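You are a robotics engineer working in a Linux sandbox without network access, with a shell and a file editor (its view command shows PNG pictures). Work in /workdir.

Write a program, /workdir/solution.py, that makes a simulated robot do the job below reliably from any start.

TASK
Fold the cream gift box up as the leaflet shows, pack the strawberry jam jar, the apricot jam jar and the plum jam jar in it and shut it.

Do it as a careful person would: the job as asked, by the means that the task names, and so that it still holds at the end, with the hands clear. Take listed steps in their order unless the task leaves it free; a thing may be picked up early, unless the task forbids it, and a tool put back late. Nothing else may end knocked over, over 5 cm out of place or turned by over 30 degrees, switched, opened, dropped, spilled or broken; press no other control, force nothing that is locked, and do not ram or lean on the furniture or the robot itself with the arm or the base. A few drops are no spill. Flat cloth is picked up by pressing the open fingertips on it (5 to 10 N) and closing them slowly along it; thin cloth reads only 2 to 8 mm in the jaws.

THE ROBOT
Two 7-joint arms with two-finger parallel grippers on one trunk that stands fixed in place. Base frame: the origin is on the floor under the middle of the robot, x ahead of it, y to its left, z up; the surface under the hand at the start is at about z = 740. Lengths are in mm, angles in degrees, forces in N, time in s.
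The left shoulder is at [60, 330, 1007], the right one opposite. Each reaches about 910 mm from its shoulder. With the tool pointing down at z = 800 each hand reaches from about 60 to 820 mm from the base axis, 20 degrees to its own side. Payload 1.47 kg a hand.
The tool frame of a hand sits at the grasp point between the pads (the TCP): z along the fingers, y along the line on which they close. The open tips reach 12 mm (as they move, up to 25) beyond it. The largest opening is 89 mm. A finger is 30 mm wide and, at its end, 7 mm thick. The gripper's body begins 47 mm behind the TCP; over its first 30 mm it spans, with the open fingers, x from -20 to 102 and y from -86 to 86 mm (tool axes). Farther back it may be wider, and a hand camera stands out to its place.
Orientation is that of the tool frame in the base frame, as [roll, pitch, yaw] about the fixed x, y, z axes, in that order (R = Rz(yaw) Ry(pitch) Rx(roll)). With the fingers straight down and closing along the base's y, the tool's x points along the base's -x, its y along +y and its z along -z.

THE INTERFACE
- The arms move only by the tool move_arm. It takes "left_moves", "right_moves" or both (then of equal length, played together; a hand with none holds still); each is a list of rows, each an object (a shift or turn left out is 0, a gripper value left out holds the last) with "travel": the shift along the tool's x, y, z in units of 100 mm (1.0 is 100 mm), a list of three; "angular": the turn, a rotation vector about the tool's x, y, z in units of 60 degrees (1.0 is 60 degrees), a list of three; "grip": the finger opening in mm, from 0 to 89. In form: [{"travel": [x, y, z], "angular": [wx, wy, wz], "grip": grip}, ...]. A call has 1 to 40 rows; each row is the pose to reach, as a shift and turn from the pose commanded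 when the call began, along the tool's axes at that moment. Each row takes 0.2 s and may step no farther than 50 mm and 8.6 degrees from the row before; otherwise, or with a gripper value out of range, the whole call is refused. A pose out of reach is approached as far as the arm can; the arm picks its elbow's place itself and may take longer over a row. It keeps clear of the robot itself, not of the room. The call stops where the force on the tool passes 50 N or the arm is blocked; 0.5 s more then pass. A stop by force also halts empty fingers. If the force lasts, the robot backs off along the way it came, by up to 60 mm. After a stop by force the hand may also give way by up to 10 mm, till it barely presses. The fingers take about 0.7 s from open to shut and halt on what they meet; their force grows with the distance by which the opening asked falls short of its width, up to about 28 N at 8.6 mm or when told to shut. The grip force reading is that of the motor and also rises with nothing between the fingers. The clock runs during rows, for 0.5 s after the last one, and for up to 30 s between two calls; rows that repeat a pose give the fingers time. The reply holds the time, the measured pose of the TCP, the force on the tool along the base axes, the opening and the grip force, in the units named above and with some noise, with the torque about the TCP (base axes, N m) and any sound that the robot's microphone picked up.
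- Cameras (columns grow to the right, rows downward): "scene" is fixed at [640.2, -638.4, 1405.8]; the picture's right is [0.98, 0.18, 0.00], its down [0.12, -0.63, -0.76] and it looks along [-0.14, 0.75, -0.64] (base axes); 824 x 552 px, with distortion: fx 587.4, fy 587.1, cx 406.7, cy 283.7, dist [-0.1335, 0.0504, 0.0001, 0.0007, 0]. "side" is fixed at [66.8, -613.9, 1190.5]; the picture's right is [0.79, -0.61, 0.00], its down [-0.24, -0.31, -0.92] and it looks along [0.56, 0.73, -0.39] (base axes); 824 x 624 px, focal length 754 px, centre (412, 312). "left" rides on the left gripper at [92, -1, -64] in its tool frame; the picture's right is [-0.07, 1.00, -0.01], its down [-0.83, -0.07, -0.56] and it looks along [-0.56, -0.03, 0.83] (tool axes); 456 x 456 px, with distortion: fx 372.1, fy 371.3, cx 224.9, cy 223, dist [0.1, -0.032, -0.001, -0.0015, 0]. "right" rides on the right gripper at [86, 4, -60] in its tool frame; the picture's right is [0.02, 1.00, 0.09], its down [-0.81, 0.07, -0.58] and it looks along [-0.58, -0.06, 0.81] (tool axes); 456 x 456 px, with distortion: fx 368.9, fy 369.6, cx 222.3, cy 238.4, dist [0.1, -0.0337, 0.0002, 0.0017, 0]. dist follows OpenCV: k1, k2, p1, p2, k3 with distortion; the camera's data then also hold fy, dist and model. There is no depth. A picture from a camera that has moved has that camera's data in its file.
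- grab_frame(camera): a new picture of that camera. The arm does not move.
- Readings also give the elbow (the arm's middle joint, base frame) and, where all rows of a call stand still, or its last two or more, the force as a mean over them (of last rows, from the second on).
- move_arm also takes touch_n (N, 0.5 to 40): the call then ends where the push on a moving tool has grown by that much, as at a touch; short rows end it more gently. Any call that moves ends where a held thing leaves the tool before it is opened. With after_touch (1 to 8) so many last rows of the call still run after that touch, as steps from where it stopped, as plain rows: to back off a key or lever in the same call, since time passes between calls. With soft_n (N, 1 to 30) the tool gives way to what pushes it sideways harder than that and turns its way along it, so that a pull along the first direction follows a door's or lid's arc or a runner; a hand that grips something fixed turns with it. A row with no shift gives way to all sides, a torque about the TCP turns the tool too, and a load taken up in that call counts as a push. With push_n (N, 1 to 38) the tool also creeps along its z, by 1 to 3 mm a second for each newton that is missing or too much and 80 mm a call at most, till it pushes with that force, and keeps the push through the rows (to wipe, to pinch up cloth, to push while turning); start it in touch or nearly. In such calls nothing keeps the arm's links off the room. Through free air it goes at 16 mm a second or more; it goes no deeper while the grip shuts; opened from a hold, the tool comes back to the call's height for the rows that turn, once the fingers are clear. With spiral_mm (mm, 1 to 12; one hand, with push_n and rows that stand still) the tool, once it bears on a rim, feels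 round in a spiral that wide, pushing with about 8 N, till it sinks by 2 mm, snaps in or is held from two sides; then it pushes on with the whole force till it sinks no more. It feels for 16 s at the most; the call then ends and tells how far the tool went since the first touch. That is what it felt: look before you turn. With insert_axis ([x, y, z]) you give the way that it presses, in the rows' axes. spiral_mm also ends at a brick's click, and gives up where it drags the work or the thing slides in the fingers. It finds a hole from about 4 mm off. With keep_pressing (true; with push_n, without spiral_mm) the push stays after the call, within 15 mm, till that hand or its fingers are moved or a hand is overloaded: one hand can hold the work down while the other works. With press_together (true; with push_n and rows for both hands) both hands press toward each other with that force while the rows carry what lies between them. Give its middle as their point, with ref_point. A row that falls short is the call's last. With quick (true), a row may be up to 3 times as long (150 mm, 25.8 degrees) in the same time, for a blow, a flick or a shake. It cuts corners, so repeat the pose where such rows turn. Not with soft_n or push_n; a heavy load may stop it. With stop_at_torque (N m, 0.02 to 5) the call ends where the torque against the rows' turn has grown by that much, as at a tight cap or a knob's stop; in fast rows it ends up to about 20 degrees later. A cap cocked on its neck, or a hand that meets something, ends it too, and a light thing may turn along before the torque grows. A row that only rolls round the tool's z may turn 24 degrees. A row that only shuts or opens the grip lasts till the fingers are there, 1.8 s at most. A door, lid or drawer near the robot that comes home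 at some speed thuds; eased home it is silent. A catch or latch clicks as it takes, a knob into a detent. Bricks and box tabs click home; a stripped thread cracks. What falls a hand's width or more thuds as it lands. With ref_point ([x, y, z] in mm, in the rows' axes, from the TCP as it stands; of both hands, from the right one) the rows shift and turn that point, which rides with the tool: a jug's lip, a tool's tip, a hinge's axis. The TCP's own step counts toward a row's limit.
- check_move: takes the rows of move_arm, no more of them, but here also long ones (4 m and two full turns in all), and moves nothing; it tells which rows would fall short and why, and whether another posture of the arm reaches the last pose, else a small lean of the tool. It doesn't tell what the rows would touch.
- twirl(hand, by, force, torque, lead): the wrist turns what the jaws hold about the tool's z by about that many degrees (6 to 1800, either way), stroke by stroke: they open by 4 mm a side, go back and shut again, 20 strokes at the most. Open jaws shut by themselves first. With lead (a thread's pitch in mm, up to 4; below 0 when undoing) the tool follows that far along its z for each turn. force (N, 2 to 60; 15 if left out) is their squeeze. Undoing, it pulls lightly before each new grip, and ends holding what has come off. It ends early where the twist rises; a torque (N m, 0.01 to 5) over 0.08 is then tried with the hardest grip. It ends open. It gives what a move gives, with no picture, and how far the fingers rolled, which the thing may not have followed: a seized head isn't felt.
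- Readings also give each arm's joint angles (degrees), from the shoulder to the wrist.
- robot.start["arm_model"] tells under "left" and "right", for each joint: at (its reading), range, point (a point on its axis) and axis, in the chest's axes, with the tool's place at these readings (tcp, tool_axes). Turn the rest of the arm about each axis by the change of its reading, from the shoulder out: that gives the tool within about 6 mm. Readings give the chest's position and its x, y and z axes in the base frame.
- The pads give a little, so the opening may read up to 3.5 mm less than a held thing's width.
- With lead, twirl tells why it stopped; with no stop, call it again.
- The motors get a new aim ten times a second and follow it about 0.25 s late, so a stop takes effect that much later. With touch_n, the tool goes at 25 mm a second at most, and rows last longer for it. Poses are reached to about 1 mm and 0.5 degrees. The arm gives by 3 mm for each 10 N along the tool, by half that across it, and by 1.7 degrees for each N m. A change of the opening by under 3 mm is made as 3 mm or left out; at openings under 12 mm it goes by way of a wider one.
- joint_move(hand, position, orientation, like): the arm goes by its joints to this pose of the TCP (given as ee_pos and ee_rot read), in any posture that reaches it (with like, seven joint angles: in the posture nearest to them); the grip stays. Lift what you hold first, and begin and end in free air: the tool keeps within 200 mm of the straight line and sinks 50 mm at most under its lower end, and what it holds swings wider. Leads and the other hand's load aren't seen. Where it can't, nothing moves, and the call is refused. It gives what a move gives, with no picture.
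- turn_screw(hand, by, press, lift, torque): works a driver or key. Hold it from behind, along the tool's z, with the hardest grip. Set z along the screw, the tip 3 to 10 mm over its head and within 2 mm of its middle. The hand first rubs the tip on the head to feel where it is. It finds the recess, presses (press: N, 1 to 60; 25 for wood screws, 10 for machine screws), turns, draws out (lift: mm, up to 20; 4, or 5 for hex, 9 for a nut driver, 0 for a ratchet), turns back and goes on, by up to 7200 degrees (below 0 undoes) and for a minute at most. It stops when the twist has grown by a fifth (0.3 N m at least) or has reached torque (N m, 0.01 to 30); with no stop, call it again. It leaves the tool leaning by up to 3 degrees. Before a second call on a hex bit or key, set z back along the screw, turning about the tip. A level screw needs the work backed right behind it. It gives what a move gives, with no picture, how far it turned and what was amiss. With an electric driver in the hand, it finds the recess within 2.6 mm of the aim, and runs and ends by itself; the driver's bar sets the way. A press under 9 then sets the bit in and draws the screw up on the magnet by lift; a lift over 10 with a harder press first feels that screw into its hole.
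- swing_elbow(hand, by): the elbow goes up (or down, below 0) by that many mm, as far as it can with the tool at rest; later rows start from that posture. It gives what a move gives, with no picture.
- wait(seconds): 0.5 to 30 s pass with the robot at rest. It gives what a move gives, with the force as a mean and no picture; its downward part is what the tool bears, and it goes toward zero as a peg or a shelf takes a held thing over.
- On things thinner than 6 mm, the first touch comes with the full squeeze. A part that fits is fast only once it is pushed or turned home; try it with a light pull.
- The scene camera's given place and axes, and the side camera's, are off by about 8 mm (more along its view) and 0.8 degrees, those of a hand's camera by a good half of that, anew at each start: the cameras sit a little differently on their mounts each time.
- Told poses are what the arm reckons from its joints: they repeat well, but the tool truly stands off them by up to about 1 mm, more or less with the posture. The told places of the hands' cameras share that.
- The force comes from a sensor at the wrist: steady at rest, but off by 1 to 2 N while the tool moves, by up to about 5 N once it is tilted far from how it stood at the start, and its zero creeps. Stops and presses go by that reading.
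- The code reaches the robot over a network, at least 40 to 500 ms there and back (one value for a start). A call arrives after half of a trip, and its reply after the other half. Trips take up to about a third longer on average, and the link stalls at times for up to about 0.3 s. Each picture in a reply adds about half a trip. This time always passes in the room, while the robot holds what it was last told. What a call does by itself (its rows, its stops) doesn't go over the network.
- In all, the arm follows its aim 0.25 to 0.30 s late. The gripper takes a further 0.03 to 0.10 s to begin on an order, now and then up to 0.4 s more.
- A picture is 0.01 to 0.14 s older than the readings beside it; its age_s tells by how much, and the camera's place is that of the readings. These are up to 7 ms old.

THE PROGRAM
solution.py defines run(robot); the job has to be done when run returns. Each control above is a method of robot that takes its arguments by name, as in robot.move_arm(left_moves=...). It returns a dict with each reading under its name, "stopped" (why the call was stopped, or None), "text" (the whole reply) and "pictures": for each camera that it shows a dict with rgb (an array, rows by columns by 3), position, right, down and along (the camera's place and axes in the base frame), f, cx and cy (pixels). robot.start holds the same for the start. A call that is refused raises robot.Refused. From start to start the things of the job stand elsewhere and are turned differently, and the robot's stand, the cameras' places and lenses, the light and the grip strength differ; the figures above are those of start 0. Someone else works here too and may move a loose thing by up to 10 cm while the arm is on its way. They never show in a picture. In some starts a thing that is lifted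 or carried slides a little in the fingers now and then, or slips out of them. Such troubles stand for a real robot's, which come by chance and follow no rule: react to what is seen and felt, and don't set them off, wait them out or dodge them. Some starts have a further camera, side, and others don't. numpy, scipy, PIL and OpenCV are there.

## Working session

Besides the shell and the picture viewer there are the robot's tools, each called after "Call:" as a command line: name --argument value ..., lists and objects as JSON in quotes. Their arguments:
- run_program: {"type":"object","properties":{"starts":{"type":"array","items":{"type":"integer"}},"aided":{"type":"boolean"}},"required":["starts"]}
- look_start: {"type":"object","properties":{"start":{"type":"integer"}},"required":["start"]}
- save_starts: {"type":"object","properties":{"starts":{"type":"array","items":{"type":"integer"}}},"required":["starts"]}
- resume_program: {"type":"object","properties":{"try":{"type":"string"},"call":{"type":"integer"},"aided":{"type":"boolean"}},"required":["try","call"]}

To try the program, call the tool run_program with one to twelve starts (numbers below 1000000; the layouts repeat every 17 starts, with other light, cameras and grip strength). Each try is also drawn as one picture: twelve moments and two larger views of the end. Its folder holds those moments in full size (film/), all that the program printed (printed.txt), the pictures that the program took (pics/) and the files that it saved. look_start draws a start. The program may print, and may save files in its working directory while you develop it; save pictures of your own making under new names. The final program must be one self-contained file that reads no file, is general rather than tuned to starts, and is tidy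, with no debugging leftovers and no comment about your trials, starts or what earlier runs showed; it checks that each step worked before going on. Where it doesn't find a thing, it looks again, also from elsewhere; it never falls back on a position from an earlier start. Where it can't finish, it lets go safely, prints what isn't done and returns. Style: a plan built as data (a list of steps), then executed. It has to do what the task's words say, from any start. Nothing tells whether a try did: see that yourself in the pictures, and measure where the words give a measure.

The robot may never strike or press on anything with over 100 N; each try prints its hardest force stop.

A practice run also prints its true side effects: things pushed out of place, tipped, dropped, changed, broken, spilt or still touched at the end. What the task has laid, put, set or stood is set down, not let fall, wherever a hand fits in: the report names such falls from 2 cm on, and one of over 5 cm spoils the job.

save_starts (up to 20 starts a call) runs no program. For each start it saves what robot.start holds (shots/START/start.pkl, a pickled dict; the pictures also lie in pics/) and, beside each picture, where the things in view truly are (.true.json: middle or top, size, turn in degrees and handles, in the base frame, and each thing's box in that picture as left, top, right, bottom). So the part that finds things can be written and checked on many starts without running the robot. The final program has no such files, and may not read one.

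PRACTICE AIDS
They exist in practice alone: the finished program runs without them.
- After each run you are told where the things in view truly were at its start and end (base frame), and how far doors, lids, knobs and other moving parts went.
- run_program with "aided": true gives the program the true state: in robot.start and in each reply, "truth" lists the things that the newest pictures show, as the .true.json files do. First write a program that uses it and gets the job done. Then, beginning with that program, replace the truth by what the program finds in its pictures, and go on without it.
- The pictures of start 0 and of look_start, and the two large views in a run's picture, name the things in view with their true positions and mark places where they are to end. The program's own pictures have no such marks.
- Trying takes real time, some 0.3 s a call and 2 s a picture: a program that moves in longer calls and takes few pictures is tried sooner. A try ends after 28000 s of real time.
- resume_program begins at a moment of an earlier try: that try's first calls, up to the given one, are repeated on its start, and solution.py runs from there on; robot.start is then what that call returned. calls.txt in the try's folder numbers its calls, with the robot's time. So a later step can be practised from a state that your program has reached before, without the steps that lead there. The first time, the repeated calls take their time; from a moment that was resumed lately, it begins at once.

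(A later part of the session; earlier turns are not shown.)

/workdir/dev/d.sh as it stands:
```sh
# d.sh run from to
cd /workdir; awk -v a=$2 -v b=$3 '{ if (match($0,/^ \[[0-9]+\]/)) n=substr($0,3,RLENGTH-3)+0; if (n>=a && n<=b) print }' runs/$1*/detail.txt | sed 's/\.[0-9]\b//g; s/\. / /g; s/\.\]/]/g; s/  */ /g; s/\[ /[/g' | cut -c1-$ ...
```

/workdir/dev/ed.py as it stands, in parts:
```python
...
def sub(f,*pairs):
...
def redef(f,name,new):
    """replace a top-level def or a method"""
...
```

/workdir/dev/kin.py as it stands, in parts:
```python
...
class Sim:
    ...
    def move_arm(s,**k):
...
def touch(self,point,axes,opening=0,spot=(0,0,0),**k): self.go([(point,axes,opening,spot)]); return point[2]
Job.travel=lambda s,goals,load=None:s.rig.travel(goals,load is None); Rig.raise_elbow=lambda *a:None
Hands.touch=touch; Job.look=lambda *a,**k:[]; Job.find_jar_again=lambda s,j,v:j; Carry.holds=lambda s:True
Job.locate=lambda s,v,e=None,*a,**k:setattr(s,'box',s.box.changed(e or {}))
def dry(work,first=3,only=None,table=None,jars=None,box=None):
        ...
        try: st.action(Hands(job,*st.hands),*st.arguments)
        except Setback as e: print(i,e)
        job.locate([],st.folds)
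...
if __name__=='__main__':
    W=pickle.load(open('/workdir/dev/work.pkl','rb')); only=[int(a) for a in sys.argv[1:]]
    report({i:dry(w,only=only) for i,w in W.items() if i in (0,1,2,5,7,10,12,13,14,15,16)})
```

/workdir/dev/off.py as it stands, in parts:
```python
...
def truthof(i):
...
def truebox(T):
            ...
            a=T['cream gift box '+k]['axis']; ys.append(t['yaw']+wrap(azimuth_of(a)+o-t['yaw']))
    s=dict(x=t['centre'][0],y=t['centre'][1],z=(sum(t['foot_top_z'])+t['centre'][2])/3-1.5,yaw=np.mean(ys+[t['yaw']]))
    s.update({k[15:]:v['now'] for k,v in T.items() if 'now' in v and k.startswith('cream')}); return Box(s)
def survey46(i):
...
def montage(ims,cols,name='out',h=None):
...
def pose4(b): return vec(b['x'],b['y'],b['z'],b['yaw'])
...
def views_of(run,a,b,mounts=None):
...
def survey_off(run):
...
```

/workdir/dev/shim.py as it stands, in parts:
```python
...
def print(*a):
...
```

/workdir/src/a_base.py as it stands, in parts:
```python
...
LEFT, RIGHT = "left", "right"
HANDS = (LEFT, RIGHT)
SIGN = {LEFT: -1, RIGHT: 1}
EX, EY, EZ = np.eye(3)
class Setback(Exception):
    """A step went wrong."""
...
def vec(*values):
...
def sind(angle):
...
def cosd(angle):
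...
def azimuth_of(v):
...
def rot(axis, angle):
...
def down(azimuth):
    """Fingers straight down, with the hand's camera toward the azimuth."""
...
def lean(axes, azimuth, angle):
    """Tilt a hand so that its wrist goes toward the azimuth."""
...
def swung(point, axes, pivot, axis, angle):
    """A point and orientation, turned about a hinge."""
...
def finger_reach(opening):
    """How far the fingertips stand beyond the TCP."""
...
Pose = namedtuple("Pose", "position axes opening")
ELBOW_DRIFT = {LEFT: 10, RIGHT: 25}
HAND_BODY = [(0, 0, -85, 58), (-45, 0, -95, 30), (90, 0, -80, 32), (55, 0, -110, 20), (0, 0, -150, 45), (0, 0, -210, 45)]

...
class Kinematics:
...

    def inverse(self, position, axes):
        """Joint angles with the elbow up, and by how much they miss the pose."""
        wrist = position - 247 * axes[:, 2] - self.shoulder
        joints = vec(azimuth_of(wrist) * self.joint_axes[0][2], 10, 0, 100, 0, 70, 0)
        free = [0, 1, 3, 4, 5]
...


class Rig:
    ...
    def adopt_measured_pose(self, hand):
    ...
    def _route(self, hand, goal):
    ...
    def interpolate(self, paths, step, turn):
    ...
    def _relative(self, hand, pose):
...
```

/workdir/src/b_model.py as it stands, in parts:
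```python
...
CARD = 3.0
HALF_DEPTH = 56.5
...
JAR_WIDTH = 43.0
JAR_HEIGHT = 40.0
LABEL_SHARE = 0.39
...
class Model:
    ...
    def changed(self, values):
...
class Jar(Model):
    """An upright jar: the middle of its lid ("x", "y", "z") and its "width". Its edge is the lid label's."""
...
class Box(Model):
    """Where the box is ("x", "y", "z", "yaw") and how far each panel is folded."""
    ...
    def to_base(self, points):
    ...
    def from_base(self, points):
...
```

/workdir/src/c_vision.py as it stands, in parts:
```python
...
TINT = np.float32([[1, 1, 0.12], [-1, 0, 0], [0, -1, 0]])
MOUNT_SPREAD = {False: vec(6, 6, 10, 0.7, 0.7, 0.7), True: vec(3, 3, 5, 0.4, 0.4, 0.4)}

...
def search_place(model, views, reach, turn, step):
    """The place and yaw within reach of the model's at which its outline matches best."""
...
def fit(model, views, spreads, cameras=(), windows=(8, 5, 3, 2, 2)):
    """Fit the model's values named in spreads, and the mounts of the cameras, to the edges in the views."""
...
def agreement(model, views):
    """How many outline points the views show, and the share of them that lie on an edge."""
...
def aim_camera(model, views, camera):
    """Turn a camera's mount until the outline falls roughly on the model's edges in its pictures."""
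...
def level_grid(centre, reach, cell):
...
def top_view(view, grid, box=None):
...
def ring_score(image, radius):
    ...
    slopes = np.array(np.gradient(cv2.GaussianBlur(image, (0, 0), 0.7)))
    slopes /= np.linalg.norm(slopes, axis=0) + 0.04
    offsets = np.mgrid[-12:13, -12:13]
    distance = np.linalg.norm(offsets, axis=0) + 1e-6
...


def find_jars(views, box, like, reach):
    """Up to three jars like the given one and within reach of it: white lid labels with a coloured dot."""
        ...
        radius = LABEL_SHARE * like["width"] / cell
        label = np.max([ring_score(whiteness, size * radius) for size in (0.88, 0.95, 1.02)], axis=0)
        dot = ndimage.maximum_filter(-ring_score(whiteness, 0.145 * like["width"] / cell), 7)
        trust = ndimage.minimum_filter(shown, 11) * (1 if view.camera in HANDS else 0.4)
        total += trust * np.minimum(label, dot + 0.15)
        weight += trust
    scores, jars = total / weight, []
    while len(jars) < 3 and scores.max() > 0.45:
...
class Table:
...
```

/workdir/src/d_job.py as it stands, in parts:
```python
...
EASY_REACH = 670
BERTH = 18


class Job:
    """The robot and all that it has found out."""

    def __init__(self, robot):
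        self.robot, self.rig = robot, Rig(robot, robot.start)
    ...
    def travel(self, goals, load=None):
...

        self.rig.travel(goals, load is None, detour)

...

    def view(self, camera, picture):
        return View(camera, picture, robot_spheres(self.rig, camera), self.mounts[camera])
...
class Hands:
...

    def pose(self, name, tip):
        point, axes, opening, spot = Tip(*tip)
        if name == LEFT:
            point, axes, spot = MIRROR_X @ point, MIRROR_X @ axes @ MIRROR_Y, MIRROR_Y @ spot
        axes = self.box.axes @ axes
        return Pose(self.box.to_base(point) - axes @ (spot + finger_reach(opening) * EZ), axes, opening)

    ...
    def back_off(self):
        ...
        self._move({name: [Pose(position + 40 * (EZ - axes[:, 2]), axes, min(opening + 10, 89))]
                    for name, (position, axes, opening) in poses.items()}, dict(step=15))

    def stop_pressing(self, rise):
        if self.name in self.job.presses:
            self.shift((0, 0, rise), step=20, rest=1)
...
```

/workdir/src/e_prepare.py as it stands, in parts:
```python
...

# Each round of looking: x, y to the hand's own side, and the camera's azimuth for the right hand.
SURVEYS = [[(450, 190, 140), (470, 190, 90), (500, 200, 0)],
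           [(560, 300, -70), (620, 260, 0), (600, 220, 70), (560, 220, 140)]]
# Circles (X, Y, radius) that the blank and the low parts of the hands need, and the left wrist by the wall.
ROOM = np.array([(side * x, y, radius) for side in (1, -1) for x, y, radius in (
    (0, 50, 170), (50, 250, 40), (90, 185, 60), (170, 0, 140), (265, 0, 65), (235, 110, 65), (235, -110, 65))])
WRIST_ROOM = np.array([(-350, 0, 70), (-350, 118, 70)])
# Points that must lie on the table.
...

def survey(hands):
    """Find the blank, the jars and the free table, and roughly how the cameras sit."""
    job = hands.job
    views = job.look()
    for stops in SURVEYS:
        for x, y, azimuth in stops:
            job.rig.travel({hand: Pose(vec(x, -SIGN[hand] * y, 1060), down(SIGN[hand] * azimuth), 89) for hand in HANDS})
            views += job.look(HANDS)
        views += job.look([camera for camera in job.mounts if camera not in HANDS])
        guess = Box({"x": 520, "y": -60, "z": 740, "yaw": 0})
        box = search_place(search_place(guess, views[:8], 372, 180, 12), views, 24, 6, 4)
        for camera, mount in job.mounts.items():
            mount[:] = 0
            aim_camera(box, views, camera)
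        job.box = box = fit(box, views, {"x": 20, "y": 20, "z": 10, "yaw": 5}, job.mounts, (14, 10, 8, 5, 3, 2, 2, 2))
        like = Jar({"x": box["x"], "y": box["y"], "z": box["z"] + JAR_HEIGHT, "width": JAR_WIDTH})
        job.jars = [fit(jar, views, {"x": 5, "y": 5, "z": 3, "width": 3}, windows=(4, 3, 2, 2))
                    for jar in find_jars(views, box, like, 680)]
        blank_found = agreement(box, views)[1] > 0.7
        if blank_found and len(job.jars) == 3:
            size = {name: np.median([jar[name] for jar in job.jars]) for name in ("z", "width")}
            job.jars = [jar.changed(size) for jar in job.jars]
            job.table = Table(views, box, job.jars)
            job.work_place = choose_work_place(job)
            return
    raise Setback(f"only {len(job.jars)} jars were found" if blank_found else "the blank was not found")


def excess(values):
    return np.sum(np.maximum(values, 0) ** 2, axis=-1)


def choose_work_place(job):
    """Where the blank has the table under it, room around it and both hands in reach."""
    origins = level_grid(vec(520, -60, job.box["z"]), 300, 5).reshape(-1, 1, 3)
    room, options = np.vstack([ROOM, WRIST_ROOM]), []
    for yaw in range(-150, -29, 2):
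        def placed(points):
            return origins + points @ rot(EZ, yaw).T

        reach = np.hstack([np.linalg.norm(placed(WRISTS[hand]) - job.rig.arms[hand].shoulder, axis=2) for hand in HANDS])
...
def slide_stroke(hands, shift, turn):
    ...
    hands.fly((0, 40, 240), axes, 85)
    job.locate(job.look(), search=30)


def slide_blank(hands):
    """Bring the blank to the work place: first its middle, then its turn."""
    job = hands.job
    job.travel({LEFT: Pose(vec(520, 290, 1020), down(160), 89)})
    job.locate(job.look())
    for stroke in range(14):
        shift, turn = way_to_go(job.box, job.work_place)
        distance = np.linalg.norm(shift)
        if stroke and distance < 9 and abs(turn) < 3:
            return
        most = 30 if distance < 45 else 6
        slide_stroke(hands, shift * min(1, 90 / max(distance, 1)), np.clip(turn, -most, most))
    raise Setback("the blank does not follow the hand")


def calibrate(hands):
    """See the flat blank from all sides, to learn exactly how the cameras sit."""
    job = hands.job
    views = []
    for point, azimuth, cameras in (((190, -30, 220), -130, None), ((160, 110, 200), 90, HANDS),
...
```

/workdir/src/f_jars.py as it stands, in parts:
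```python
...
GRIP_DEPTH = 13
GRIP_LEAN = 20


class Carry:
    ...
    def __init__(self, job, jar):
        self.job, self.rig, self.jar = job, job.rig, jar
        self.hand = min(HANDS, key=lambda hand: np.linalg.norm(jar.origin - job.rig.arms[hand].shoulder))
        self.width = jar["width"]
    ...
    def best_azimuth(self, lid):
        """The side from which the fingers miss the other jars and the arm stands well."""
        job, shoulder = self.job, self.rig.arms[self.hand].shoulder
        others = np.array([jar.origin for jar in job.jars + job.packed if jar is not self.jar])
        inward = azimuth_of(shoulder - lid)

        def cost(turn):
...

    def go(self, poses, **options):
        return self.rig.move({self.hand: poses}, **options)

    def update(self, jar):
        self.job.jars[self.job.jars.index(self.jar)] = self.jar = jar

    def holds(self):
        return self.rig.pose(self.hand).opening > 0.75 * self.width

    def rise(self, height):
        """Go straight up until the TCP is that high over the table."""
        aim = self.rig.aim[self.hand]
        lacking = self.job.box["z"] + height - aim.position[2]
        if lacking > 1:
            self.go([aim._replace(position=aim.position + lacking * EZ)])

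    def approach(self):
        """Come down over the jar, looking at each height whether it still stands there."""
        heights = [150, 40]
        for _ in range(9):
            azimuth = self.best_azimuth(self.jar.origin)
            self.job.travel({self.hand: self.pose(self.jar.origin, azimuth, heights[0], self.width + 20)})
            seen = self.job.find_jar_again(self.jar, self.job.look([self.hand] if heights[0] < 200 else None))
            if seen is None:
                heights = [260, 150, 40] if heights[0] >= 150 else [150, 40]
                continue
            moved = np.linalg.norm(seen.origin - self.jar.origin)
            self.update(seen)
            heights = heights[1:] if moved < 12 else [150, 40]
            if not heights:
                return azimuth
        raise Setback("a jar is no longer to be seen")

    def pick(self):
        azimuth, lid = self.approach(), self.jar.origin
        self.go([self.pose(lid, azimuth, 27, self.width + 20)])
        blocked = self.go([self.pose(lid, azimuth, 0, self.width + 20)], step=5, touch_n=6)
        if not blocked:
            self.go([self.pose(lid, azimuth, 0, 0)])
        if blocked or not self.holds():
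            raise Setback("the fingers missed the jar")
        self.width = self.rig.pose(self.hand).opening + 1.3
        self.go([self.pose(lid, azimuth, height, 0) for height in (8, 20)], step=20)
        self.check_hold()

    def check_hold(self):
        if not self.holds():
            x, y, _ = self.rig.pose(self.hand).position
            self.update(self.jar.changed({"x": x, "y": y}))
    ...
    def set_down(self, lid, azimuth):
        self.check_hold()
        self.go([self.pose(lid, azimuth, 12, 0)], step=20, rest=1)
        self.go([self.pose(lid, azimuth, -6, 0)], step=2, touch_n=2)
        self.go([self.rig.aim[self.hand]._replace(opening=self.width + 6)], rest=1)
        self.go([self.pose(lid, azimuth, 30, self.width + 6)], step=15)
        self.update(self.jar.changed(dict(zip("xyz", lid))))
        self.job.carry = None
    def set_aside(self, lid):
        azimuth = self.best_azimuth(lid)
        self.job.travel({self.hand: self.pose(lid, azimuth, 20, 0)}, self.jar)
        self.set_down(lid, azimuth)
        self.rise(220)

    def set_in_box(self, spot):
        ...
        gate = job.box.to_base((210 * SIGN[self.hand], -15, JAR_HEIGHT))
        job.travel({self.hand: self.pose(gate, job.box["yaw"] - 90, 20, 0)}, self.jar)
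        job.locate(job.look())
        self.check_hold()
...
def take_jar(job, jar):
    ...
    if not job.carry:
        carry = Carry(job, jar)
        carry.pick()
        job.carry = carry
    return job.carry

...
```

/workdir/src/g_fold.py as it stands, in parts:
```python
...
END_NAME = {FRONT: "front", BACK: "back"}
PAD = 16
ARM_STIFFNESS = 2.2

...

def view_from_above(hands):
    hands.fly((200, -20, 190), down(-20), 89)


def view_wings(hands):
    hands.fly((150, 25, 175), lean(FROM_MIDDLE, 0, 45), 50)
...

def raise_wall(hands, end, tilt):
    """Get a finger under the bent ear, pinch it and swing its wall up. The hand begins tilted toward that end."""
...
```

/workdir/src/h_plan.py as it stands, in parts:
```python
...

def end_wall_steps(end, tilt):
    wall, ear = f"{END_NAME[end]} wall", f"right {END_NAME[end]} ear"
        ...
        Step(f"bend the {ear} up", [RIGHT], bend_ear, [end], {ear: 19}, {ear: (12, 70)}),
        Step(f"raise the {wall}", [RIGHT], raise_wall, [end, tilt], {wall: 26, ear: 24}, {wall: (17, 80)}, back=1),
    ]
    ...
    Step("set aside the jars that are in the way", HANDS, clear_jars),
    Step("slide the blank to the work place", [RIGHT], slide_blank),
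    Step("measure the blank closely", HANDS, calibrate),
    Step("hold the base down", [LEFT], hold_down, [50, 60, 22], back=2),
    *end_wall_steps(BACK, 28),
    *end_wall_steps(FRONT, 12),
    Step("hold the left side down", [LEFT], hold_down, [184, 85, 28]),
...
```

```bash
cd /workdir && grep -h "out of reach" runs/0[56]*/log.txt | cut -c1-330 | sed 's/[0-9.]\+/N/g' | sort | uniq -c | sort -rn | head -5; grep -h "commanded pose" runs/0[56]*/detail.txt | cut -c1-330 | sed 's/[0-9.]\+/N/g' | sort | uniq -c | sort -rn | head -8; grep -h "held thing" runs/062*/detail.txt | cut -c1-330 | head -3
```

```text
      8    !! N right hand out of reach, approached as far as the arm can row N (row N: joint N, N at its end (N is at the shoulder); short by N mm and N degrees)
      7    !! N left hand out of reach, approached as far as the arm can row N (row N: the arm would meet the other arm; short by N mm and N degrees)
      1    !! N left hand out of reach, approached as far as the arm can row N (row N: the arm is stretched; short by N mm and N degrees)
     85    !! N stopped stopped in row N (right hand): the force on the tool changed by as much as was asked; the commanded pose now lies on the row's line, as far along as the tool got
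     51    !! N stopped stopped in row N (left hand): the force on the tool changed by as much as was asked; the commanded pose now lies on the row's line, as far along as the tool got
     44    !! N stopped stopped in row N (right hand): the held thing left the tool; the commanded pose is now the measured one
     12    !! N stopped stopped in row N (left hand): the held thing left the tool; the commanded pose is now the measured one
      3 Could not measure the blank closely: stopped in row N (left hand): the arm was blocked (forearm on something outside); the commanded pose is now the measured oneN
      3    SETBACK stopped in row N (left hand): the arm was blocked (forearm on something outside); the commanded pose is now the measured one
      3    !! N stopped stopped in row N (left hand): the arm was blocked (forearm on something outside); the commanded pose is now the measured one
      1    SETBACK stopped in row N (right hand): the arm was blocked (arm near the robot's body); the commanded pose is now the measured one
   !! 81 stopped stopped in row 3 (right hand): the held thing left the tool; the commanded pose is now the measured one
   !! 93 stopped stopped in row 3 (right hand): the held thing left the tool; the commanded pose is now the measured one
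   !! 75 stopped stopped in row 3 (right hand): the held thing left the tool; the commanded pose is now the measured one
```

```bash
cd /workdir && cp -r src src_062 && python3 - <<'E'
import sys; sys.path.insert(0,'/workdir/dev')
from ed import *
sub('a_base','''    def inverse(self, position, axes):
        """Joint angles with the elbow up, and by how much they miss the pose."""
        wrist = position - 247 * axes[:, 2] - self.shoulder
        joints = vec(azimuth_of(wrist) * self.joint_axes[0][2], 10, 0, 100, 0, 70, 0)''','''    def inverse(self, position, axes, swivel=0):
        """Joint angles with the elbow up, and by how much they miss the pose."""
        wrist = position - 247 * axes[:, 2] - self.shoulder
        joints = vec(azimuth_of(wrist) * self.joint_axes[0][2] - swivel, 10, swivel, 100, 0, 70, 0)''',
'ELBOW_DRIFT = {LEFT: 10, RIGHT: 25}\n','ELBOW_DRIFT = {LEFT: 8, RIGHT: 25}\nFREE_AIR = 930\n')
redef('a_base','move','''
    def move(self, paths, step=40, turn=8, rest=0, loaded=False, **options):
        """Follow one list of poses per hand. Returns why the arms stopped early, or None."""
        rows = self.interpolate(paths, step, turn)
        rows += rows[-1:] * rest
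        while rows:
            batch = rows[:self.MAX_ROWS]
            moves = {hand + "_moves": [self._relative(hand, row[hand]) for row in batch] for hand in paths}
            self.reply = self.robot.move_arm(**moves, **options)
            self.clicks += str(self.reply.get("heard")).count("click")
            self.aim.update(batch[-1])
            stopped, done = self.reply["stopped"], len(batch)
            for hand in paths:
                if stopped or "push_n" in options or any(f"{hand} hand out of reach" in key for key in self.reply):
                    self.adopt_measured_pose(hand)
            if stopped:
                row = re.search(r"row (\\d+)", stopped)
                if loaded or "held thing left" not in stopped:
                    return stopped
                done = max(1, int(row.group(1)) - 1) if row else done
                rest_of_paths = {hand: [row[hand] for row in rows[done:]] for hand in paths}
                rows, done = self.interpolate(rest_of_paths, step + 1, turn + 0.5), 0
            rows = rows[done:]
        return None
''')
redef('a_base','travel','''
    def travel(self, goals, loaded=False, detour=lambda hand, path: path):
        """Go through free air, rolling each wrist the way that its range allows."""
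        for hand in goals:
            self.tend_posture(hand)
        paths = {hand: detour(hand, self._route(hand, goal)) for hand, goal in goals.items()}
        by_wall = LEFT in goals and min(self.joints(LEFT)[1], self.arms[LEFT].inverse(*goals[LEFT][:2])[0][1]) < -8
        pace = dict(loaded=True) if loaded else dict(step=70, turn=20, quick=True)
        for leg in np.array_split(range(max(map(len, paths.values()))), 3 if by_wall else 1):
            stopped = self.move({hand: [path[min(index, len(path) - 1)] for index in leg]
                                 for hand, path in paths.items()}, rest=1, **pace)
            if stopped:
                raise Setback(stopped)
            if by_wall:
                self.tend_posture(LEFT)
        for hand, goal in goals.items():
            if np.linalg.norm(self.pose(hand).position - goal.position) > 25:
                raise Setback(f"the {hand} hand did not get to its place")
''')
redef('a_base','raise_elbow','''
    def tend_posture(self, hand):
        """Keep the elbow up and off the wall on the left, and turn back a wrist that has flipped over."""
        (position, axes, _), joints = self.aim[hand], self.joints(hand)
        swivel = np.clip(-0.7 * joints[1], 0, 18) if hand == LEFT else 0
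        wanted = self.arms[hand].inverse(position, axes, swivel)[0]
        drifted = abs(joints[2] - swivel) > ELBOW_DRIFT[hand] and np.abs(wanted - joints).max() < 90
        flipped = joints[5] < 0 < wanted[5] and position[2] > FREE_AIR
        if (drifted or flipped) and abs(wanted[6]) < 170:
            try:
                self.reply = self.robot.joint_move(
                    hand=hand, position=position.tolist(), like=wanted.tolist(),
                    orientation=Rotation.from_matrix(axes).as_euler("xyz", degrees=True).tolist())
            except self.robot.Refused:
                pass
''')
sub('d_job','self.rig.travel(goals, load is None, detour)','self.rig.travel(goals, load is not None, detour)')
redef('d_job','find_jar_again','''
    def find_jar_again(self, jar, views, reach=160):
        """The jar where it stands now, or None."""
        others = [other.origin for other in self.jars + self.packed if other is not jar]
        found = [seen for seen in find_jars(views, self.box, jar, reach)
                 if all(np.linalg.norm(seen.origin - other) > 20 for other in others)]
        if not found:
            return None
        nearest = min(found, key=lambda seen: np.linalg.norm(seen.origin - jar.origin))
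        return fit(nearest, views, {"x": 5, "y": 5, "z": 1, "width": 1}, windows=(8, 5, 3, 2))

    def track_jars(self, views):
        for index, jar in enumerate(self.jars):
            self.jars[index] = self.find_jar_again(jar, views) or jar

    def look_around(self, stops):
        """Pictures of the whole table, from high above it."""
        views = []
        for x, y, azimuth in stops:
            goals = {hand: Pose(vec(x, -SIGN[hand] * y, 1060), down(SIGN[hand] * azimuth), 89) for hand in HANDS}
            (self if self.table else self.rig).travel(goals)
            views += self.look(HANDS)
        return views + self.look([camera for camera in self.mounts if camera not in HANDS])
''')
redef('e_prepare','survey','''
def survey(hands):
    """Find the blank, the jars and the free table, and roughly how the cameras sit."""
    job = hands.job
    views, trouble = job.look(), "the blank was not found"
    for stops in SURVEYS:
        views += job.look_around(stops)
        guess = Box({"x": 520, "y": -60, "z": 740, "yaw": 0})
        box = search_place(search_place(guess, views[:8], 372, 180, 12), views, 24, 6, 4)
        for camera, mount in job.mounts.items():
            mount[:] = 0
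            aim_camera(box, views, camera)
        job.box = fit(box, views, {"x": 20, "y": 20, "z": 10, "yaw": 5}, job.mounts, (14, 10, 8, 5, 3, 2))
        if agreement(job.box, views)[1] < 0.7:
            continue
        job.box = box = fit(feel_table(job), views, {"x": 20, "y": 20, "z": 0.05, "yaw": 5}, job.mounts)
        like = Jar({"x": box["x"], "y": box["y"], "z": box["z"] + JAR_HEIGHT, "width": JAR_WIDTH})
        job.jars = [fit(jar, views, {"x": 5, "y": 5, "z": 3, "width": 3}, windows=(4, 3, 2, 2))
                    for jar in find_jars(views, box, like, TABLE_REACH)]
        if len(job.jars) == 3:
            size = {name: np.median([jar[name] for jar in job.jars]) for name in ("z", "width")}
            job.jars = [jar.changed(size) for jar in job.jars]
            job.table = Table(views, box, job.jars)
            job.work_place = choose_work_place(job)
            return
        trouble = f"only {len(job.jars)} jars were found"
    raise Setback(trouble)


def feel_table(job):
    """The blank at its true height, found by touching it."""
    hand = job.nearer_hand(job.box.origin)
    above = job.rig.aim[hand]._replace(position=job.box.origin + 300 * EZ)

    def over(height):
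        return {hand: [above._replace(position=job.box.origin + (height + finger_reach(89)) * EZ)]}

    job.rig.travel({hand: above})
    job.rig.move(over(20), rest=1)
    touched = job.rig.move(over(-18), step=1.6, touch_n=3)
    level = job.rig.pose(hand).position[2] - finger_reach(89) - CARD
    job.rig.move(over(250))
    if not touched:
        raise Setback("the table was not where it seemed to be")
    return job.box.changed({"z": level})
''')
sub('d_job','''    def view(self, camera, picture):''','''    def nearer_hand(self, point):
        return min(HANDS, key=lambda hand: np.linalg.norm(point - self.rig.arms[hand].shoulder))

    def view(self, camera, picture):''',
'BERTH = 18\n','''BERTH = 18
TABLE_REACH = 680

# Each round of looking: x, y to the hand's own side, and the camera's azimuth for the right hand.
SURVEYS = [[(450, 190, 140), (470, 190, 90), (500, 200, 0)],
           [(560, 300, -70), (620, 260, 0), (600, 220, 70), (560, 220, 140)]]
''',
'''    def pose(self, name, tip):
        point, axes, opening, spot = Tip(*tip)''','''    def pose(self, name, tip, box=None):
        (point, axes, opening, spot), box = Tip(*tip), box or self.box''',
'''        axes = self.box.axes @ axes
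        return Pose(self.box.to_base(point)''','''        axes = box.axes @ axes
        return Pose(box.to_base(point)''')
sub('e_prepare','''# Each round of looking: x, y to the hand's own side, and the camera's azimuth for the right hand.
SURVEYS = [[(450, 190, 140), (470, 190, 90), (500, 200, 0)],
           [(560, 300, -70), (620, 260, 0), (600, 220, 70), (560, 220, 140)]]
''','',
'WRIST_ROOM = np.array([(-350, 0, 70),','WRIST_ROOM = np.array([(-380, 0, 65),',
'''    job.locate(job.look(), search=30)
''','')
redef('e_prepare','slide_blank','''
def slide_blank(hands):
    """Bring the blank to the work place: first its middle, then its turn."""
    job = hands.job
    job.travel({LEFT: Pose(vec(520, 290, 1020), down(160), 89)})
    for stroke in range(12):
        views = job.look()
        job.locate(views, search=30)
        job.track_jars(views)
        if room_to_spare(job, np.array([jar.origin for jar in job.jars])).min() < 12:
            raise Setback("a jar stands in the way")
        shift, turn = way_to_go(job.box, job.work_place)
        distance = np.linalg.norm(shift)
        if stroke and distance < 9 and abs(turn) < 3:
            return
        most = 30 if distance < 45 else 6
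        slide_stroke(hands, shift * min(1, 90 / max(distance, 1)), np.clip(turn, -most, most))
    raise Setback("the blank does not follow the hand")
''')
sub('f_jars','min(HANDS, key=lambda hand: np.linalg.norm(jar.origin - job.rig.arms[hand].shoulder))','job.nearer_hand(jar.origin)')
redef('g_fold','view_from_above','''
def view_from_above(hands):
    job = hands.job
    job.travel({name: hands.pose(name, ((200, -20, 190), down(-20), 89), job.work_place) for name in hands.names})
''')
redef('g_fold','raise_wall','''
def raise_wall(hands, end):
    """Get a finger under the bent ear, pinch it and swing its wall up."""
    tilt, top, flatten = WALL_SWING[end]
    axes = rot(EY, 45) @ lean(down(90 * end), 90 * end, tilt)
    grip = vec(107, 78 * end, 18.5)

    def under(point, opening=44):
        return point, axes, opening, (0, end * opening / 2, 0)

    def raised(by):
        on_ear = swung(grip, axes, (90, 0, CARD / 2), EY, flatten * by / top)
        return swung(*on_ear, (0, HALF_DEPTH * end, CARD / 2), end * EX, by)

    low = 8 + PAD * sind(tilt) * cosd(45)
    hands.fly(*under((150, 78 * end, 45)))
    hands.go([under((145, 78 * end, low)), under((130, 78 * end, low))]
             + [under(grip + (1.5, 0, -1.5), opening) for opening in (44, 34, 24, 14, 6)] + [(grip, axes)],
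             step=12, rest=3)
    if hands.rig.pose(hands.name).opening < 0.5:
        raise Setback("the fingers missed the ear")
    hands.go([raised(by) for by in np.linspace(5, top, 13)], rest=1)
    point, turned = raised(top / 2)
    hands.go([raised(top * share) for share in (0.87, 0.75, 0.62, 0.5)]
             + [(point, turned, 30)] * 3 + [(point - 50 * turned[:, 2], turned, 30)])
    hands.shift((20, 0, 30))
    view_from_side(hands)
''')
sub('g_fold','PAD = 16\n','''# For raising a wall: the hand's first tilt toward it, how far it is swung, and how far the ear flattens meanwhile.
WALL_SWING = {FRONT: (12, 57, 15), BACK: (28, 65, 0)}
PAD = 16
''')
sub('h_plan','def end_wall_steps(end, tilt):','def end_wall_steps(end):','[end, tilt]','[end]','(BACK, 28)','(BACK)','(FRONT, 12)','(FRONT)',
'[RIGHT], slide_blank)','[RIGHT], slide_blank, back=1)')
E
sed -i 's/s.rig.travel(goals,load is None); Rig.raise_elbow/s.rig.travel(goals,load is not None); Rig.tend_posture/' dev/kin.py
sed -i 's/except Setback as e: print(i,e)/except Setback as e: "click" in str(e) or print(i,e)/' dev/kin.py
grep -n "touch" runs/062_start2/calls.txt | head -3; sh dev/d.sh 062_start2 24 40 150
```

```text
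 [25] 36 |*l [320 -5 67] F[0 -0 -0] g59 | r [54 -84 306] F[-0 0 0] g88 @570,-127,738/-76/0
 [26] 38 | l [321 -5 67] F[0 -0 -0] g59 | r [54 -84 306] F[-0 -0 0] g88 @570,-127,738/-76/0
 [28] 39 |*l [321 -3 54] F[0 0 -0] g59 | r [54 -84 306] F[0 0 0] g88 @570,-127,738/-76/0
 [29] 40 |*l [321 -3 28 ] F[0 0 -0] g59 | r [54 -84 306] F[-0 -0 0] g88 @570,-127,738/-76/0
 [30] 42 |*l [321 -2 25] F[0 0 -0] g40 | r [54 -84 306] F[-0 -0 0] g88 @570,-127,738/-76/0
 [31] 43 |*l [321 -2 44] F[0 -0 -1] g40 | r [54 -84 306] F[-0 -0 0 ] g88 @570,-127,738/-76/0
 [32] 45 |*l [437 46 44] F[0 -0 -1] g40 | r [54 -84 306] F[-0 -0 0] g88 @570,-127,738/-76/0
 [33] 46 |*l [437 46 37 ] F[0 -0 -1 ] g40 | r [54 -84 306] F[-0 -0 0 ] g88 @570,-127,738/-76/0
 [34] 48 |*l [437 46 25] F[0 -0 -0] g40 | r [54 -84 306] F[-0 -0 -0] g88 @570,-127,738/-76/0
 !! 34 stopped stopped in row 8 (left hand): the force on the tool changed by as much as was asked; the commanded pose now lies on the row's line, as 
 [35] 50 |*l [438 46 26] F[0 -0 -0] g47 | r [54 -84 306] F[-0 -0 -0 ] g88 @570,-127,738/-76/0
 [36] 51 |*l [438 45 55] F[0 -0 -0] g47 | r [54 -84 306] F[-0 -0 -0] g88 @570,-127,738/-76/0
 [37] 52 |*l [437 44 198] F[0 0 -0] g47 | r [54 -84 306] F[-0 -0 0] g88 @570,-127,738/-76/0
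 [38] 54 |*l [293 127 176] F[0 -0 -0] g59 | r [54 -84 306] F[-0 0 0] g88 @570,-127,738/-76/0
 [39] 55 | l [293 128 177] F[0 -0 -0] g59 | r [54 -84 306] F[-0 0 0] g88 @570,-127,738/-76/0
```

```bash
cd /workdir && python3 - <<'E'
import sys; sys.path.insert(0,'/workdir/dev')
from ed import *
sub('f_jars','''        job, shoulder = self.job, self.rig.arms[self.hand].shoulder
''','''        job, shoulder = self.job, self.rig.arms[self.hand].shoulder
        if job.rolled and np.all(np.abs(job.box.from_base(lid))[:2] < (160, 90)):
            return job.box["yaw"] - 90
''')
redef('f_jars','go','''
    def go(self, poses, **options):
        """Follow the poses. With touch_n, returns whether something was touched."""
        stopped = self.rig.move({self.hand: poses}, loaded=self.job.carry is self, **options)
        self.check_hold()
        if stopped and "touch_n" not in options:
            raise Setback(stopped)
        return bool(stopped)

    def bring(self, lid, azimuth):
        try:
            self.job.travel({self.hand: self.pose(lid, azimuth, CARRY_HEIGHT, 0)}, self.jar)
        finally:
            self.check_hold()
''')
redef('f_jars','rise','')
redef('f_jars','approach','''
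    def approach(self):
        """Come down over the jar, looking at each height whether it still stands there."""
        heights = [150, 40]
        for _ in range(9):
            azimuth, high = self.best_azimuth(self.jar.origin), heights[0] > 200
            self.job.travel({self.hand: self.pose(self.jar.origin, azimuth, heights[0], self.width + 20)})
            seen = self.job.find_jar_again(self.jar, self.job.look(None if high else [self.hand]))
            if seen is None and not high:
                heights = [260, 150, 40] if heights[0] == 150 else [150, 40]
                continue
            seen = seen or self.search()
            moved = np.linalg.norm(seen.origin - self.jar.origin)
            self.update(seen)
            heights = heights[1:] if moved < 12 else [150, 40]
            if not heights:
                return azimuth
        raise Setback("a jar does not stay in view")

    def search(self):
        views = []
        for stops in SURVEYS:
            views += self.job.look_around(stops)
            seen = self.job.find_jar_again(self.jar, views, TABLE_REACH)
            if seen:
                return seen
        raise Setback("a jar is no longer to be seen")
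''')
redef('f_jars','pick','''
    def pick(self):
        azimuth, lid = self.approach(), self.jar.origin
        self.go([self.pose(lid, azimuth, 27, self.width + 20)])
        blocked = self.go([self.pose(lid, azimuth, 0, self.width + 20)], step=5, touch_n=6)
        if not blocked:
            self.go([self.pose(lid, azimuth, 0, 0)])
        if blocked or not self.holds():
            raise Setback("the fingers missed the jar")
        self.width, self.job.carry = self.rig.pose(self.hand).opening + 1.3, self
        self.go([self.pose(lid, azimuth, height, 0) for height in (8, CARRY_HEIGHT)], step=20)
''')
sub('f_jars','''        if not self.holds():
            x, y, _''','''        if self.job.carry is self and not self.holds():
            x, y, _''','GRIP_LEAN = 20\n','GRIP_LEAN = 20\nCARRY_HEIGHT = 18\n',
'''        self.check_hold()
        self.go([self.pose(lid, azimuth, 12, 0)], step=20, rest=1)
        self.go([self.pose(lid, azimuth, -6, 0)], step=2, touch_n=2)
''','''        self.go([self.pose(lid, azimuth, 12, 0)], step=20, rest=1)
        self.go([self.pose(lid, azimuth, -6, 0)], step=2, touch_n=2)
        self.job.carry = None
        self.update(self.jar.changed(dict(zip("xyz", lid))))
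''','''step=15)
        self.update(self.jar.changed(dict(zip("xyz", lid))))
        self.job.carry = None
''','''step=15)
''',
'''        self.job.travel({self.hand: self.pose(lid, azimuth, 20, 0)}, self.jar)
''','''        self.bring(lid, azimuth)
''','''        self.rise(220)
''','''        self.go([self.pose(lid, azimuth, 170, self.width + 6)])
''','''        job.travel({self.hand: self.pose(gate, job.box["yaw"] - 90, 20, 0)}, self.jar)
''','''        self.bring(gate, job.box["yaw"] - 90)
''','''        carry = Carry(job, jar)
        carry.pick()
        job.carry = carry
''','''        Carry(job, jar).pick()
''')
sub('c_vision','''        label = np.max([ring_score(whiteness, size * radius) for size in (0.88, 0.95, 1.02)], axis=0)
''','''        label = np.max([ring_score(whiteness, size * radius) for size in (0.88, 0.95, 1.02)], axis=0)
        label = 0.3 * label + 0.7 * ndimage.maximum_filter(label, 3)
''')
E
cat > dev/t17.py <<'E'
"""survey jar finding with true z: scores of true jars and best false"""
from off import *
import off
def scores_of(V,box,like):
    s=open('/workdir/src/c_vision.py').read(); a=s.index('def find_jars'); b=s.index('    scores, jars = total')
    exec(s[a:b].replace('find_jars','fj')+'    return total/weight,grid\n',off.__dict__); return off.fj(V,box,like,680)
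for i in map(int,sys.argv[1:]):
    T=truthof(i); tb=truebox(T)
    if glob.glob(f'/workdir/runs/062_start{i}'): box,V,M,_=survey_off(f'062_start{i}')
    else:
        V,M=survey46(i); M={c:m for c,m in M.items() if any(v.camera==c for v in V)}
        for c in M: aim_camera(tb,V,c)
        box=fit(tb,V,{"x": 20, "y": 20, "z": 10, "yaw": 5}, M, (14, 10, 8, 5, 3, 2))
    dz=box['z']-tb['z']; box=fit(box.changed({'z':tb['z']}),V,{"x": 20, "y": 20, "z": .05, "yaw": 5}, M)
    S,g=scores_of(V,box,Jar({"x": box["x"], "y": box["y"], "z": box["z"] + 40, "width": 43})); t=''
    for k,v in T.items():
        if 'jam jar' in k and 'lid' not in k:
            m=np.linalg.norm(g[...,:2]-v['centre'][:2],axis=2)<35; t+=f' {S[m].max():.2f}'; S[m]=0
    print(i,f'dz {dz:.1f}',(pose4(box)-pose4(tb)).round(1),t,'false',f'{S.max():.2f}',g.reshape(-1,3)[S.argmax()][:2].round())
E
cd dev; (python3 t17.py 0 1 2 3 4 5 6 7 8 > /tmp/a.txt &  python3 t17.py 9 10 11 12 13 14 15 16 > /tmp/b.txt; wait); cat /tmp/a.txt /tmp/b.txt
```

```text
0 dz 0.0 [0. 0. 0. 0.]  nan nan nan false nan [-230. -750.]
1 dz 0.9 [ 0.9 -0.7  0.   0.1]  0.69 0.70 0.67 false 0.37 [ 514. -393.]
2 dz 3.0 [-0.3  0.1  0.  -0.3]  0.73 0.76 0.69 false 0.45 [ 617. -502.]
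3 dz -1.1 [ 0.  -0.3 -0.  -0.1]  0.80 0.77 0.72 false 0.48 [ 385. -374.]
4 dz -1.7 [-1.1 -0.8 -0.  -0.1]  0.72 0.75 0.72 false 0.41 [ 498. -435.]
5 dz 2.7 [-0.2 -0.8  0.   0.2]  0.80 0.80 0.73 false 0.44 [ 545. -353.]
6 dz 0.0 [0. 0. 0. 0.]  nan nan nan false nan [-211. -779.]
7 dz 3.9 [-0.4  0.3  0.  -0. ]  0.76 0.74 0.76 false 0.41 [ 576. -337.]
8 dz 0.4 [-0.7 -0.2  0.   0.3]  0.79 0.78 0.77 false 0.48 [ 557. -390.]
9 dz 0.0 [0. 0. 0. 0.]  nan nan nan false nan [-185. -713.]
10 dz -1.3 [-1.4  0.1 -0.   0.1]  0.66 0.76 0.63 false 0.45 [ 334. -636.]
11 dz 0.0 [0. 0. 0. 0.]  nan nan nan false nan [-215. -738.]
12 dz 2.6 [-0.1 -0.3  0.  -0.2]  0.71 0.67 0.69 false 0.38 [ 423. -545.]
13 dz 1.1 [ 0.2 -0.1  0.   0. ]  0.67 0.72 0.69 false 0.50 [ 457. -342.]
14 dz 6.4 [ 0.  -0.1  0.  -0.3]  0.63 0.40 0.63 false 0.40 [ 553. -696.]
15 dz 2.6 [-1.7 -0.6  0.   0.2]  0.76 0.75 0.71 false 0.36 [  92. -781.]
16 dz 0.0 [0. 0. 0. 0.]  nan nan nan false nan [-158. -723.]<string>:16: RuntimeWarning: invalid value encountered in divide
<string>:16: RuntimeWarning: invalid value encountered in divide
```

```bash
cd /workdir/dev && cat > t18.py <<'E'
from off import *
i=14; T=truthof(i); tb=truebox(T); box,V,M,_=survey_off(f'062_start{i}')
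box=fit(box.changed({'z':tb['z']}),V,{"x": 20, "y": 20, "z": .05, "yaw": 5}, M); ims=[]
print(M)
for k,v in T.items():
    if 'jam jar' in k and 'lid' not in k:
        print(k,v['centre'],v.get('size'),v['foot_top_z'],tb['z'])
        g=level_grid(vec(*v['centre'][:2],tb['z']+40),50,2); t=''
        for view in V:
            rgb,sh=top_view(view,g,box); w=np.log(rgb[..., 2] + 15) - 0.5 * np.log(rgb[..., 0] + 15)
            lab=np.max([ring_score(w, s*LABEL_SHARE*43/2) for s in (0.88, 0.95, 1.02)], axis=0); dot=-ring_score(w,.145*43/2)
            t+=f' {view.camera[:2]}{int(ndimage.minimum_filter(sh,11)[25,25])}:{lab[21:29,21:29].max():.2f}/{dot[21:29,21:29].max():.2f}'
            ims.append(cv2.resize(rgb[:,:,::-1].astype(np.uint8),None,fx=2,fy=2))
        print(t)
montage(ims,len(V))
E
python3 t18.py
```

```text
{'scene': array([-4.18, 10.26,  3.19, -1.01,  0.12, -0.1 ]), 'right': array([-0.7 , -2.25, 18.48,  0.14, -0.1 , -0.23]), 'left': array([-1.46,  1.17,  3.19, -0.14,  0.07,  0.42]), 'side': array([ 0.81, -0.25, 10.5 ,  0.11, -0.14,  0.5 ])}
strawberry jam jar [602.0, 316.0, 755.0] [46.0, 46.0, 37.0] [737.0, 774.0] 737.1666666666666
 sc1:0.78/0.83 ri0:-0.00/0.00 le1:0.83/0.83 si1:0.49/0.81 le1:0.80/0.86 ri0:-0.00/0.00 le1:0.83/0.85 ri0:-0.00/0.00 le0:-0.00/0.00 ri0:-0.00/0.00 sc1:0.78/0.83 si1:0.49/0.81
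apricot jam jar [742.0, 116.0, 755.0] [46.0, 46.0, 37.0] [737.0, 774.0] 737.1666666666666
 sc1:0.57/0.86 ri0:-0.00/0.00 le1:0.80/0.86 si1:0.79/0.83 le0:0.83/0.85 ri0:-0.00/0.00 le0:-0.00/0.00 ri0:-0.00/0.00 le0:-0.00/0.00 ri0:-0.00/0.00 sc1:0.58/0.86 si1:0.79/0.83
plum jam jar [545.0, 191.0, 755.0] [46.0, 46.0, 37.0] [737.0, 774.0] 737.1666666666666
 sc1:0.79/0.73 ri0:-0.00/0.00 le1:0.80/0.71 si1:0.66/0.10 le1:0.82/0.71 ri0:-0.00/0.00 le1:0.80/0.73 ri0:-0.00/0.00 le1:0.59/0.72 ri0:-0.00/0.00 sc1:0.79/0.73 si1:0.66/0.10
```

View /workdir/dev/v/out.png

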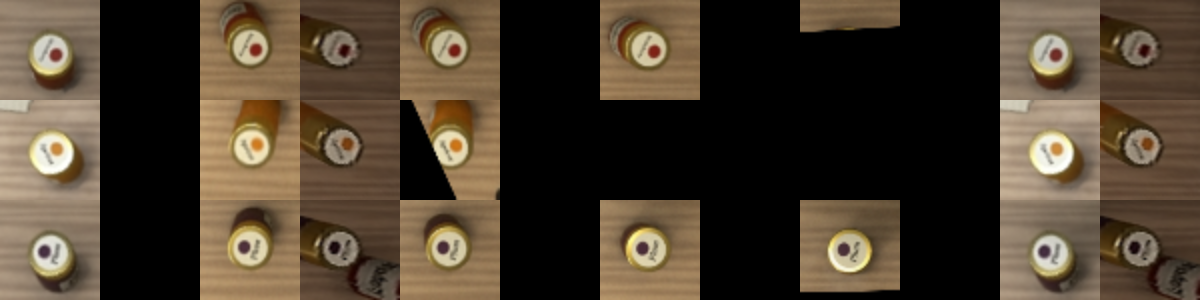

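```bash
cd /workdir && python3 - <<'E'
import sys; sys.path.insert(0,'/workdir/dev')
from ed import *
sub('c_vision','''        label = 0.3 * label + 0.7 * ndimage.maximum_filter(label, 3)
''','','''        trust = ndimage.minimum_filter(shown, 11) * (1 if view.camera in HANDS else 0.4)
        total += trust * np.minimum(label, dot + 0.15)
        weight += trust
''','''        trust, slack = (1, 3) if view.camera in HANDS else (0.4, 7)
        score, shown = np.minimum(label, dot + 0.15), ndimage.minimum_filter(shown, 11)
        total += trust * shown * (0.15 * score + 0.85 * ndimage.maximum_filter(score, slack))
        weight += trust * shown
''','MOUNT_SPREAD = {False: vec(6, 6, 10, 0.7, 0.7, 0.7), True: vec(3, 3, 5, 0.4, 0.4, 0.4)}','MOUNT_SPREAD = {False: vec(6, 6, 12, 0.7, 0.7, 0.7), True: vec(3, 3, 8, 0.4, 0.4, 0.4)}',
'''    slopes /= np.linalg.norm(slopes, axis=0) + 0.04
''','''    slopes /= np.hypot(np.linalg.norm(slopes, axis=0), 0.1)
''')
E
cd dev; (python3 t17.py 1 2 3 4 5 7 > /tmp/a.txt &  python3 t17.py 8 10 12 13 14 15 > /tmp/b.txt; wait); cat /tmp/a.txt /tmp/b.txt
```

```text
1 dz 1.6 [ 1.  -0.7  0.   0.1]  0.75 0.76 0.69 false 0.41 [ 514. -391.]
2 dz 1.2 [-0.3  0.1  0.  -0.3]  0.78 0.81 0.72 false 0.44 [ 617. -502.]
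3 dz -3.0 [ 0.  -0.3 -0.  -0.1]  0.85 0.82 0.74 false 0.45 [ 385. -374.]
4 dz -0.6 [-1.1 -0.8 -0.  -0.1]  0.78 0.80 0.77 false 0.42 [ 498. -435.]
5 dz 3.6 [-0.2 -0.8  0.   0.2]  0.86 0.85 0.76 false 0.49 [ 545. -353.]
7 dz 2.2 [-0.4  0.3  0.  -0. ]  0.80 0.80 0.80 false 0.43 [ 576. -337.]
8 dz 0.9 [-0.7 -0.2  0.   0.3]  0.84 0.83 0.80 false 0.50 [ 557. -390.]
10 dz -2.2 [-1.4  0.1 -0.   0.1]  0.70 0.80 0.64 false 0.44 [ 334. -636.]
12 dz 2.8 [-0.1 -0.3  0.  -0.2]  0.79 0.75 0.77 false 0.36 [ 557. -301.]
13 dz -0.4 [ 0.2 -0.1  0.   0. ]  0.78 0.82 0.76 false 0.50 [ 457. -340.]
14 dz 4.6 [ 0.  -0.1  0.  -0.3]  0.76 0.63 0.73 false 0.40 [ 677. -374.]
15 dz 2.1 [-1.7 -0.6  0.   0.2]  0.80 0.80 0.74 false 0.36 [  92. -779.]
```

```bash
cd /workdir/dev && cat > t19.py <<'E'
"""single-view jar scores"""
from off import *
import off
s=open('/workdir/src/c_vision.py').read(); a=s.index('def find_jars'); b=s.index('    scores, jars = total')
exec(s[a:b].replace('find_jars','fj')+'    return total/weight,grid\n',off.__dict__); ims=[]
for i in map(int,sys.argv[1:]):
    T=truthof(i); tb=truebox(T)
    V,M=(views_of(f'062_start{i}',0,22)[:2] if glob.glob(f'/workdir/runs/062_start{i}') else survey46(i)); R={True:[[],[]],False:[[],[]]}
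    for v in V:
        S,g=off.fj([v],tb,Jar({"x": tb["x"], "y": tb["y"], "z": tb["z"] + 40, "width": 43}),560)
        for k,t in T.items():
            if 'jam jar' in k:
                m=np.linalg.norm(g[...,:2]-t['centre'][:2],axis=2)<45
                if S[m].max()>.4: R[v.camera in HANDS][0].append(S[m].max())
                S[m]=0
        R[v.camera in HANDS][1].append(S.max())
        if S.max()>.5:
            im=cv2.resize(top_view(v,level_grid(g.reshape(-1,3)[S.argmax()],50,2))[0][:,:,::-1].astype(np.uint8),None,fx=2,fy=2); cv2.putText(im,f'{v.camera[:2]} {S.max():.2f}',(2,12),0,.45,(0,0,255)); ims.append(im)
    print(i,*[f"{'hand' if k else 'fixed'} true {np.sort(r[0])[:4]} false {max(r[1]):.2f}" for k,r in R.items()])
if ims: montage(ims[:24],12)
E
python3 t19.py 1 2 3 4 5 7 8 10 12 13 14 15
```

```text
1 hand true [0.65 0.66 0.67 0.69] false 0.46 fixed true [0.52 0.53 0.6  0.6 ] false 0.48
2 hand true [0.69 0.7  0.7  0.71] false 0.44 fixed true [0.62 0.65 0.67 0.68] false 0.42
3 hand true [0.77 0.79 0.81 0.82] false 0.50 fixed true [0.65 0.65 0.71 0.71] false 0.44
4 hand true [0.74 0.76 0.77 0.79] false 0.46 fixed true [0.49 0.56 0.7  0.7 ] false 0.51
5 hand true [0.73 0.75 0.76 0.85] false 0.52 fixed true [0.77 0.78 0.78 0.78] false 0.71
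7 hand true [0.75 0.81 0.83 0.84] false 0.54 fixed true [0.63 0.63 0.64 0.64] false 0.40
8 hand true [0.77 0.79 0.79 0.8 ] false 0.57 fixed true [0.76 0.78 0.78 0.8 ] false 0.56
10 hand true [0.62 0.67 0.75 0.83] false 0.51 fixed true [0.57 0.71 0.72 0.73] false 0.48
12 hand true [0.6  0.72 0.76 0.79] false 0.49 fixed true [0.71 0.71 0.76 0.77] false 0.78
13 hand true [0.61 0.68 0.7  0.78] false 0.54 fixed true [0.69 0.72 0.72 0.73] false 0.72
14 hand true [0.56 0.81 0.81 0.82] false 0.48 fixed true [0.49 0.49 0.74 0.74] false 0.50
15 hand true [0.76 0.79 0.8  0.81] false 0.44 fixed true [0.73 0.77 0.8 ] false 0.48
```

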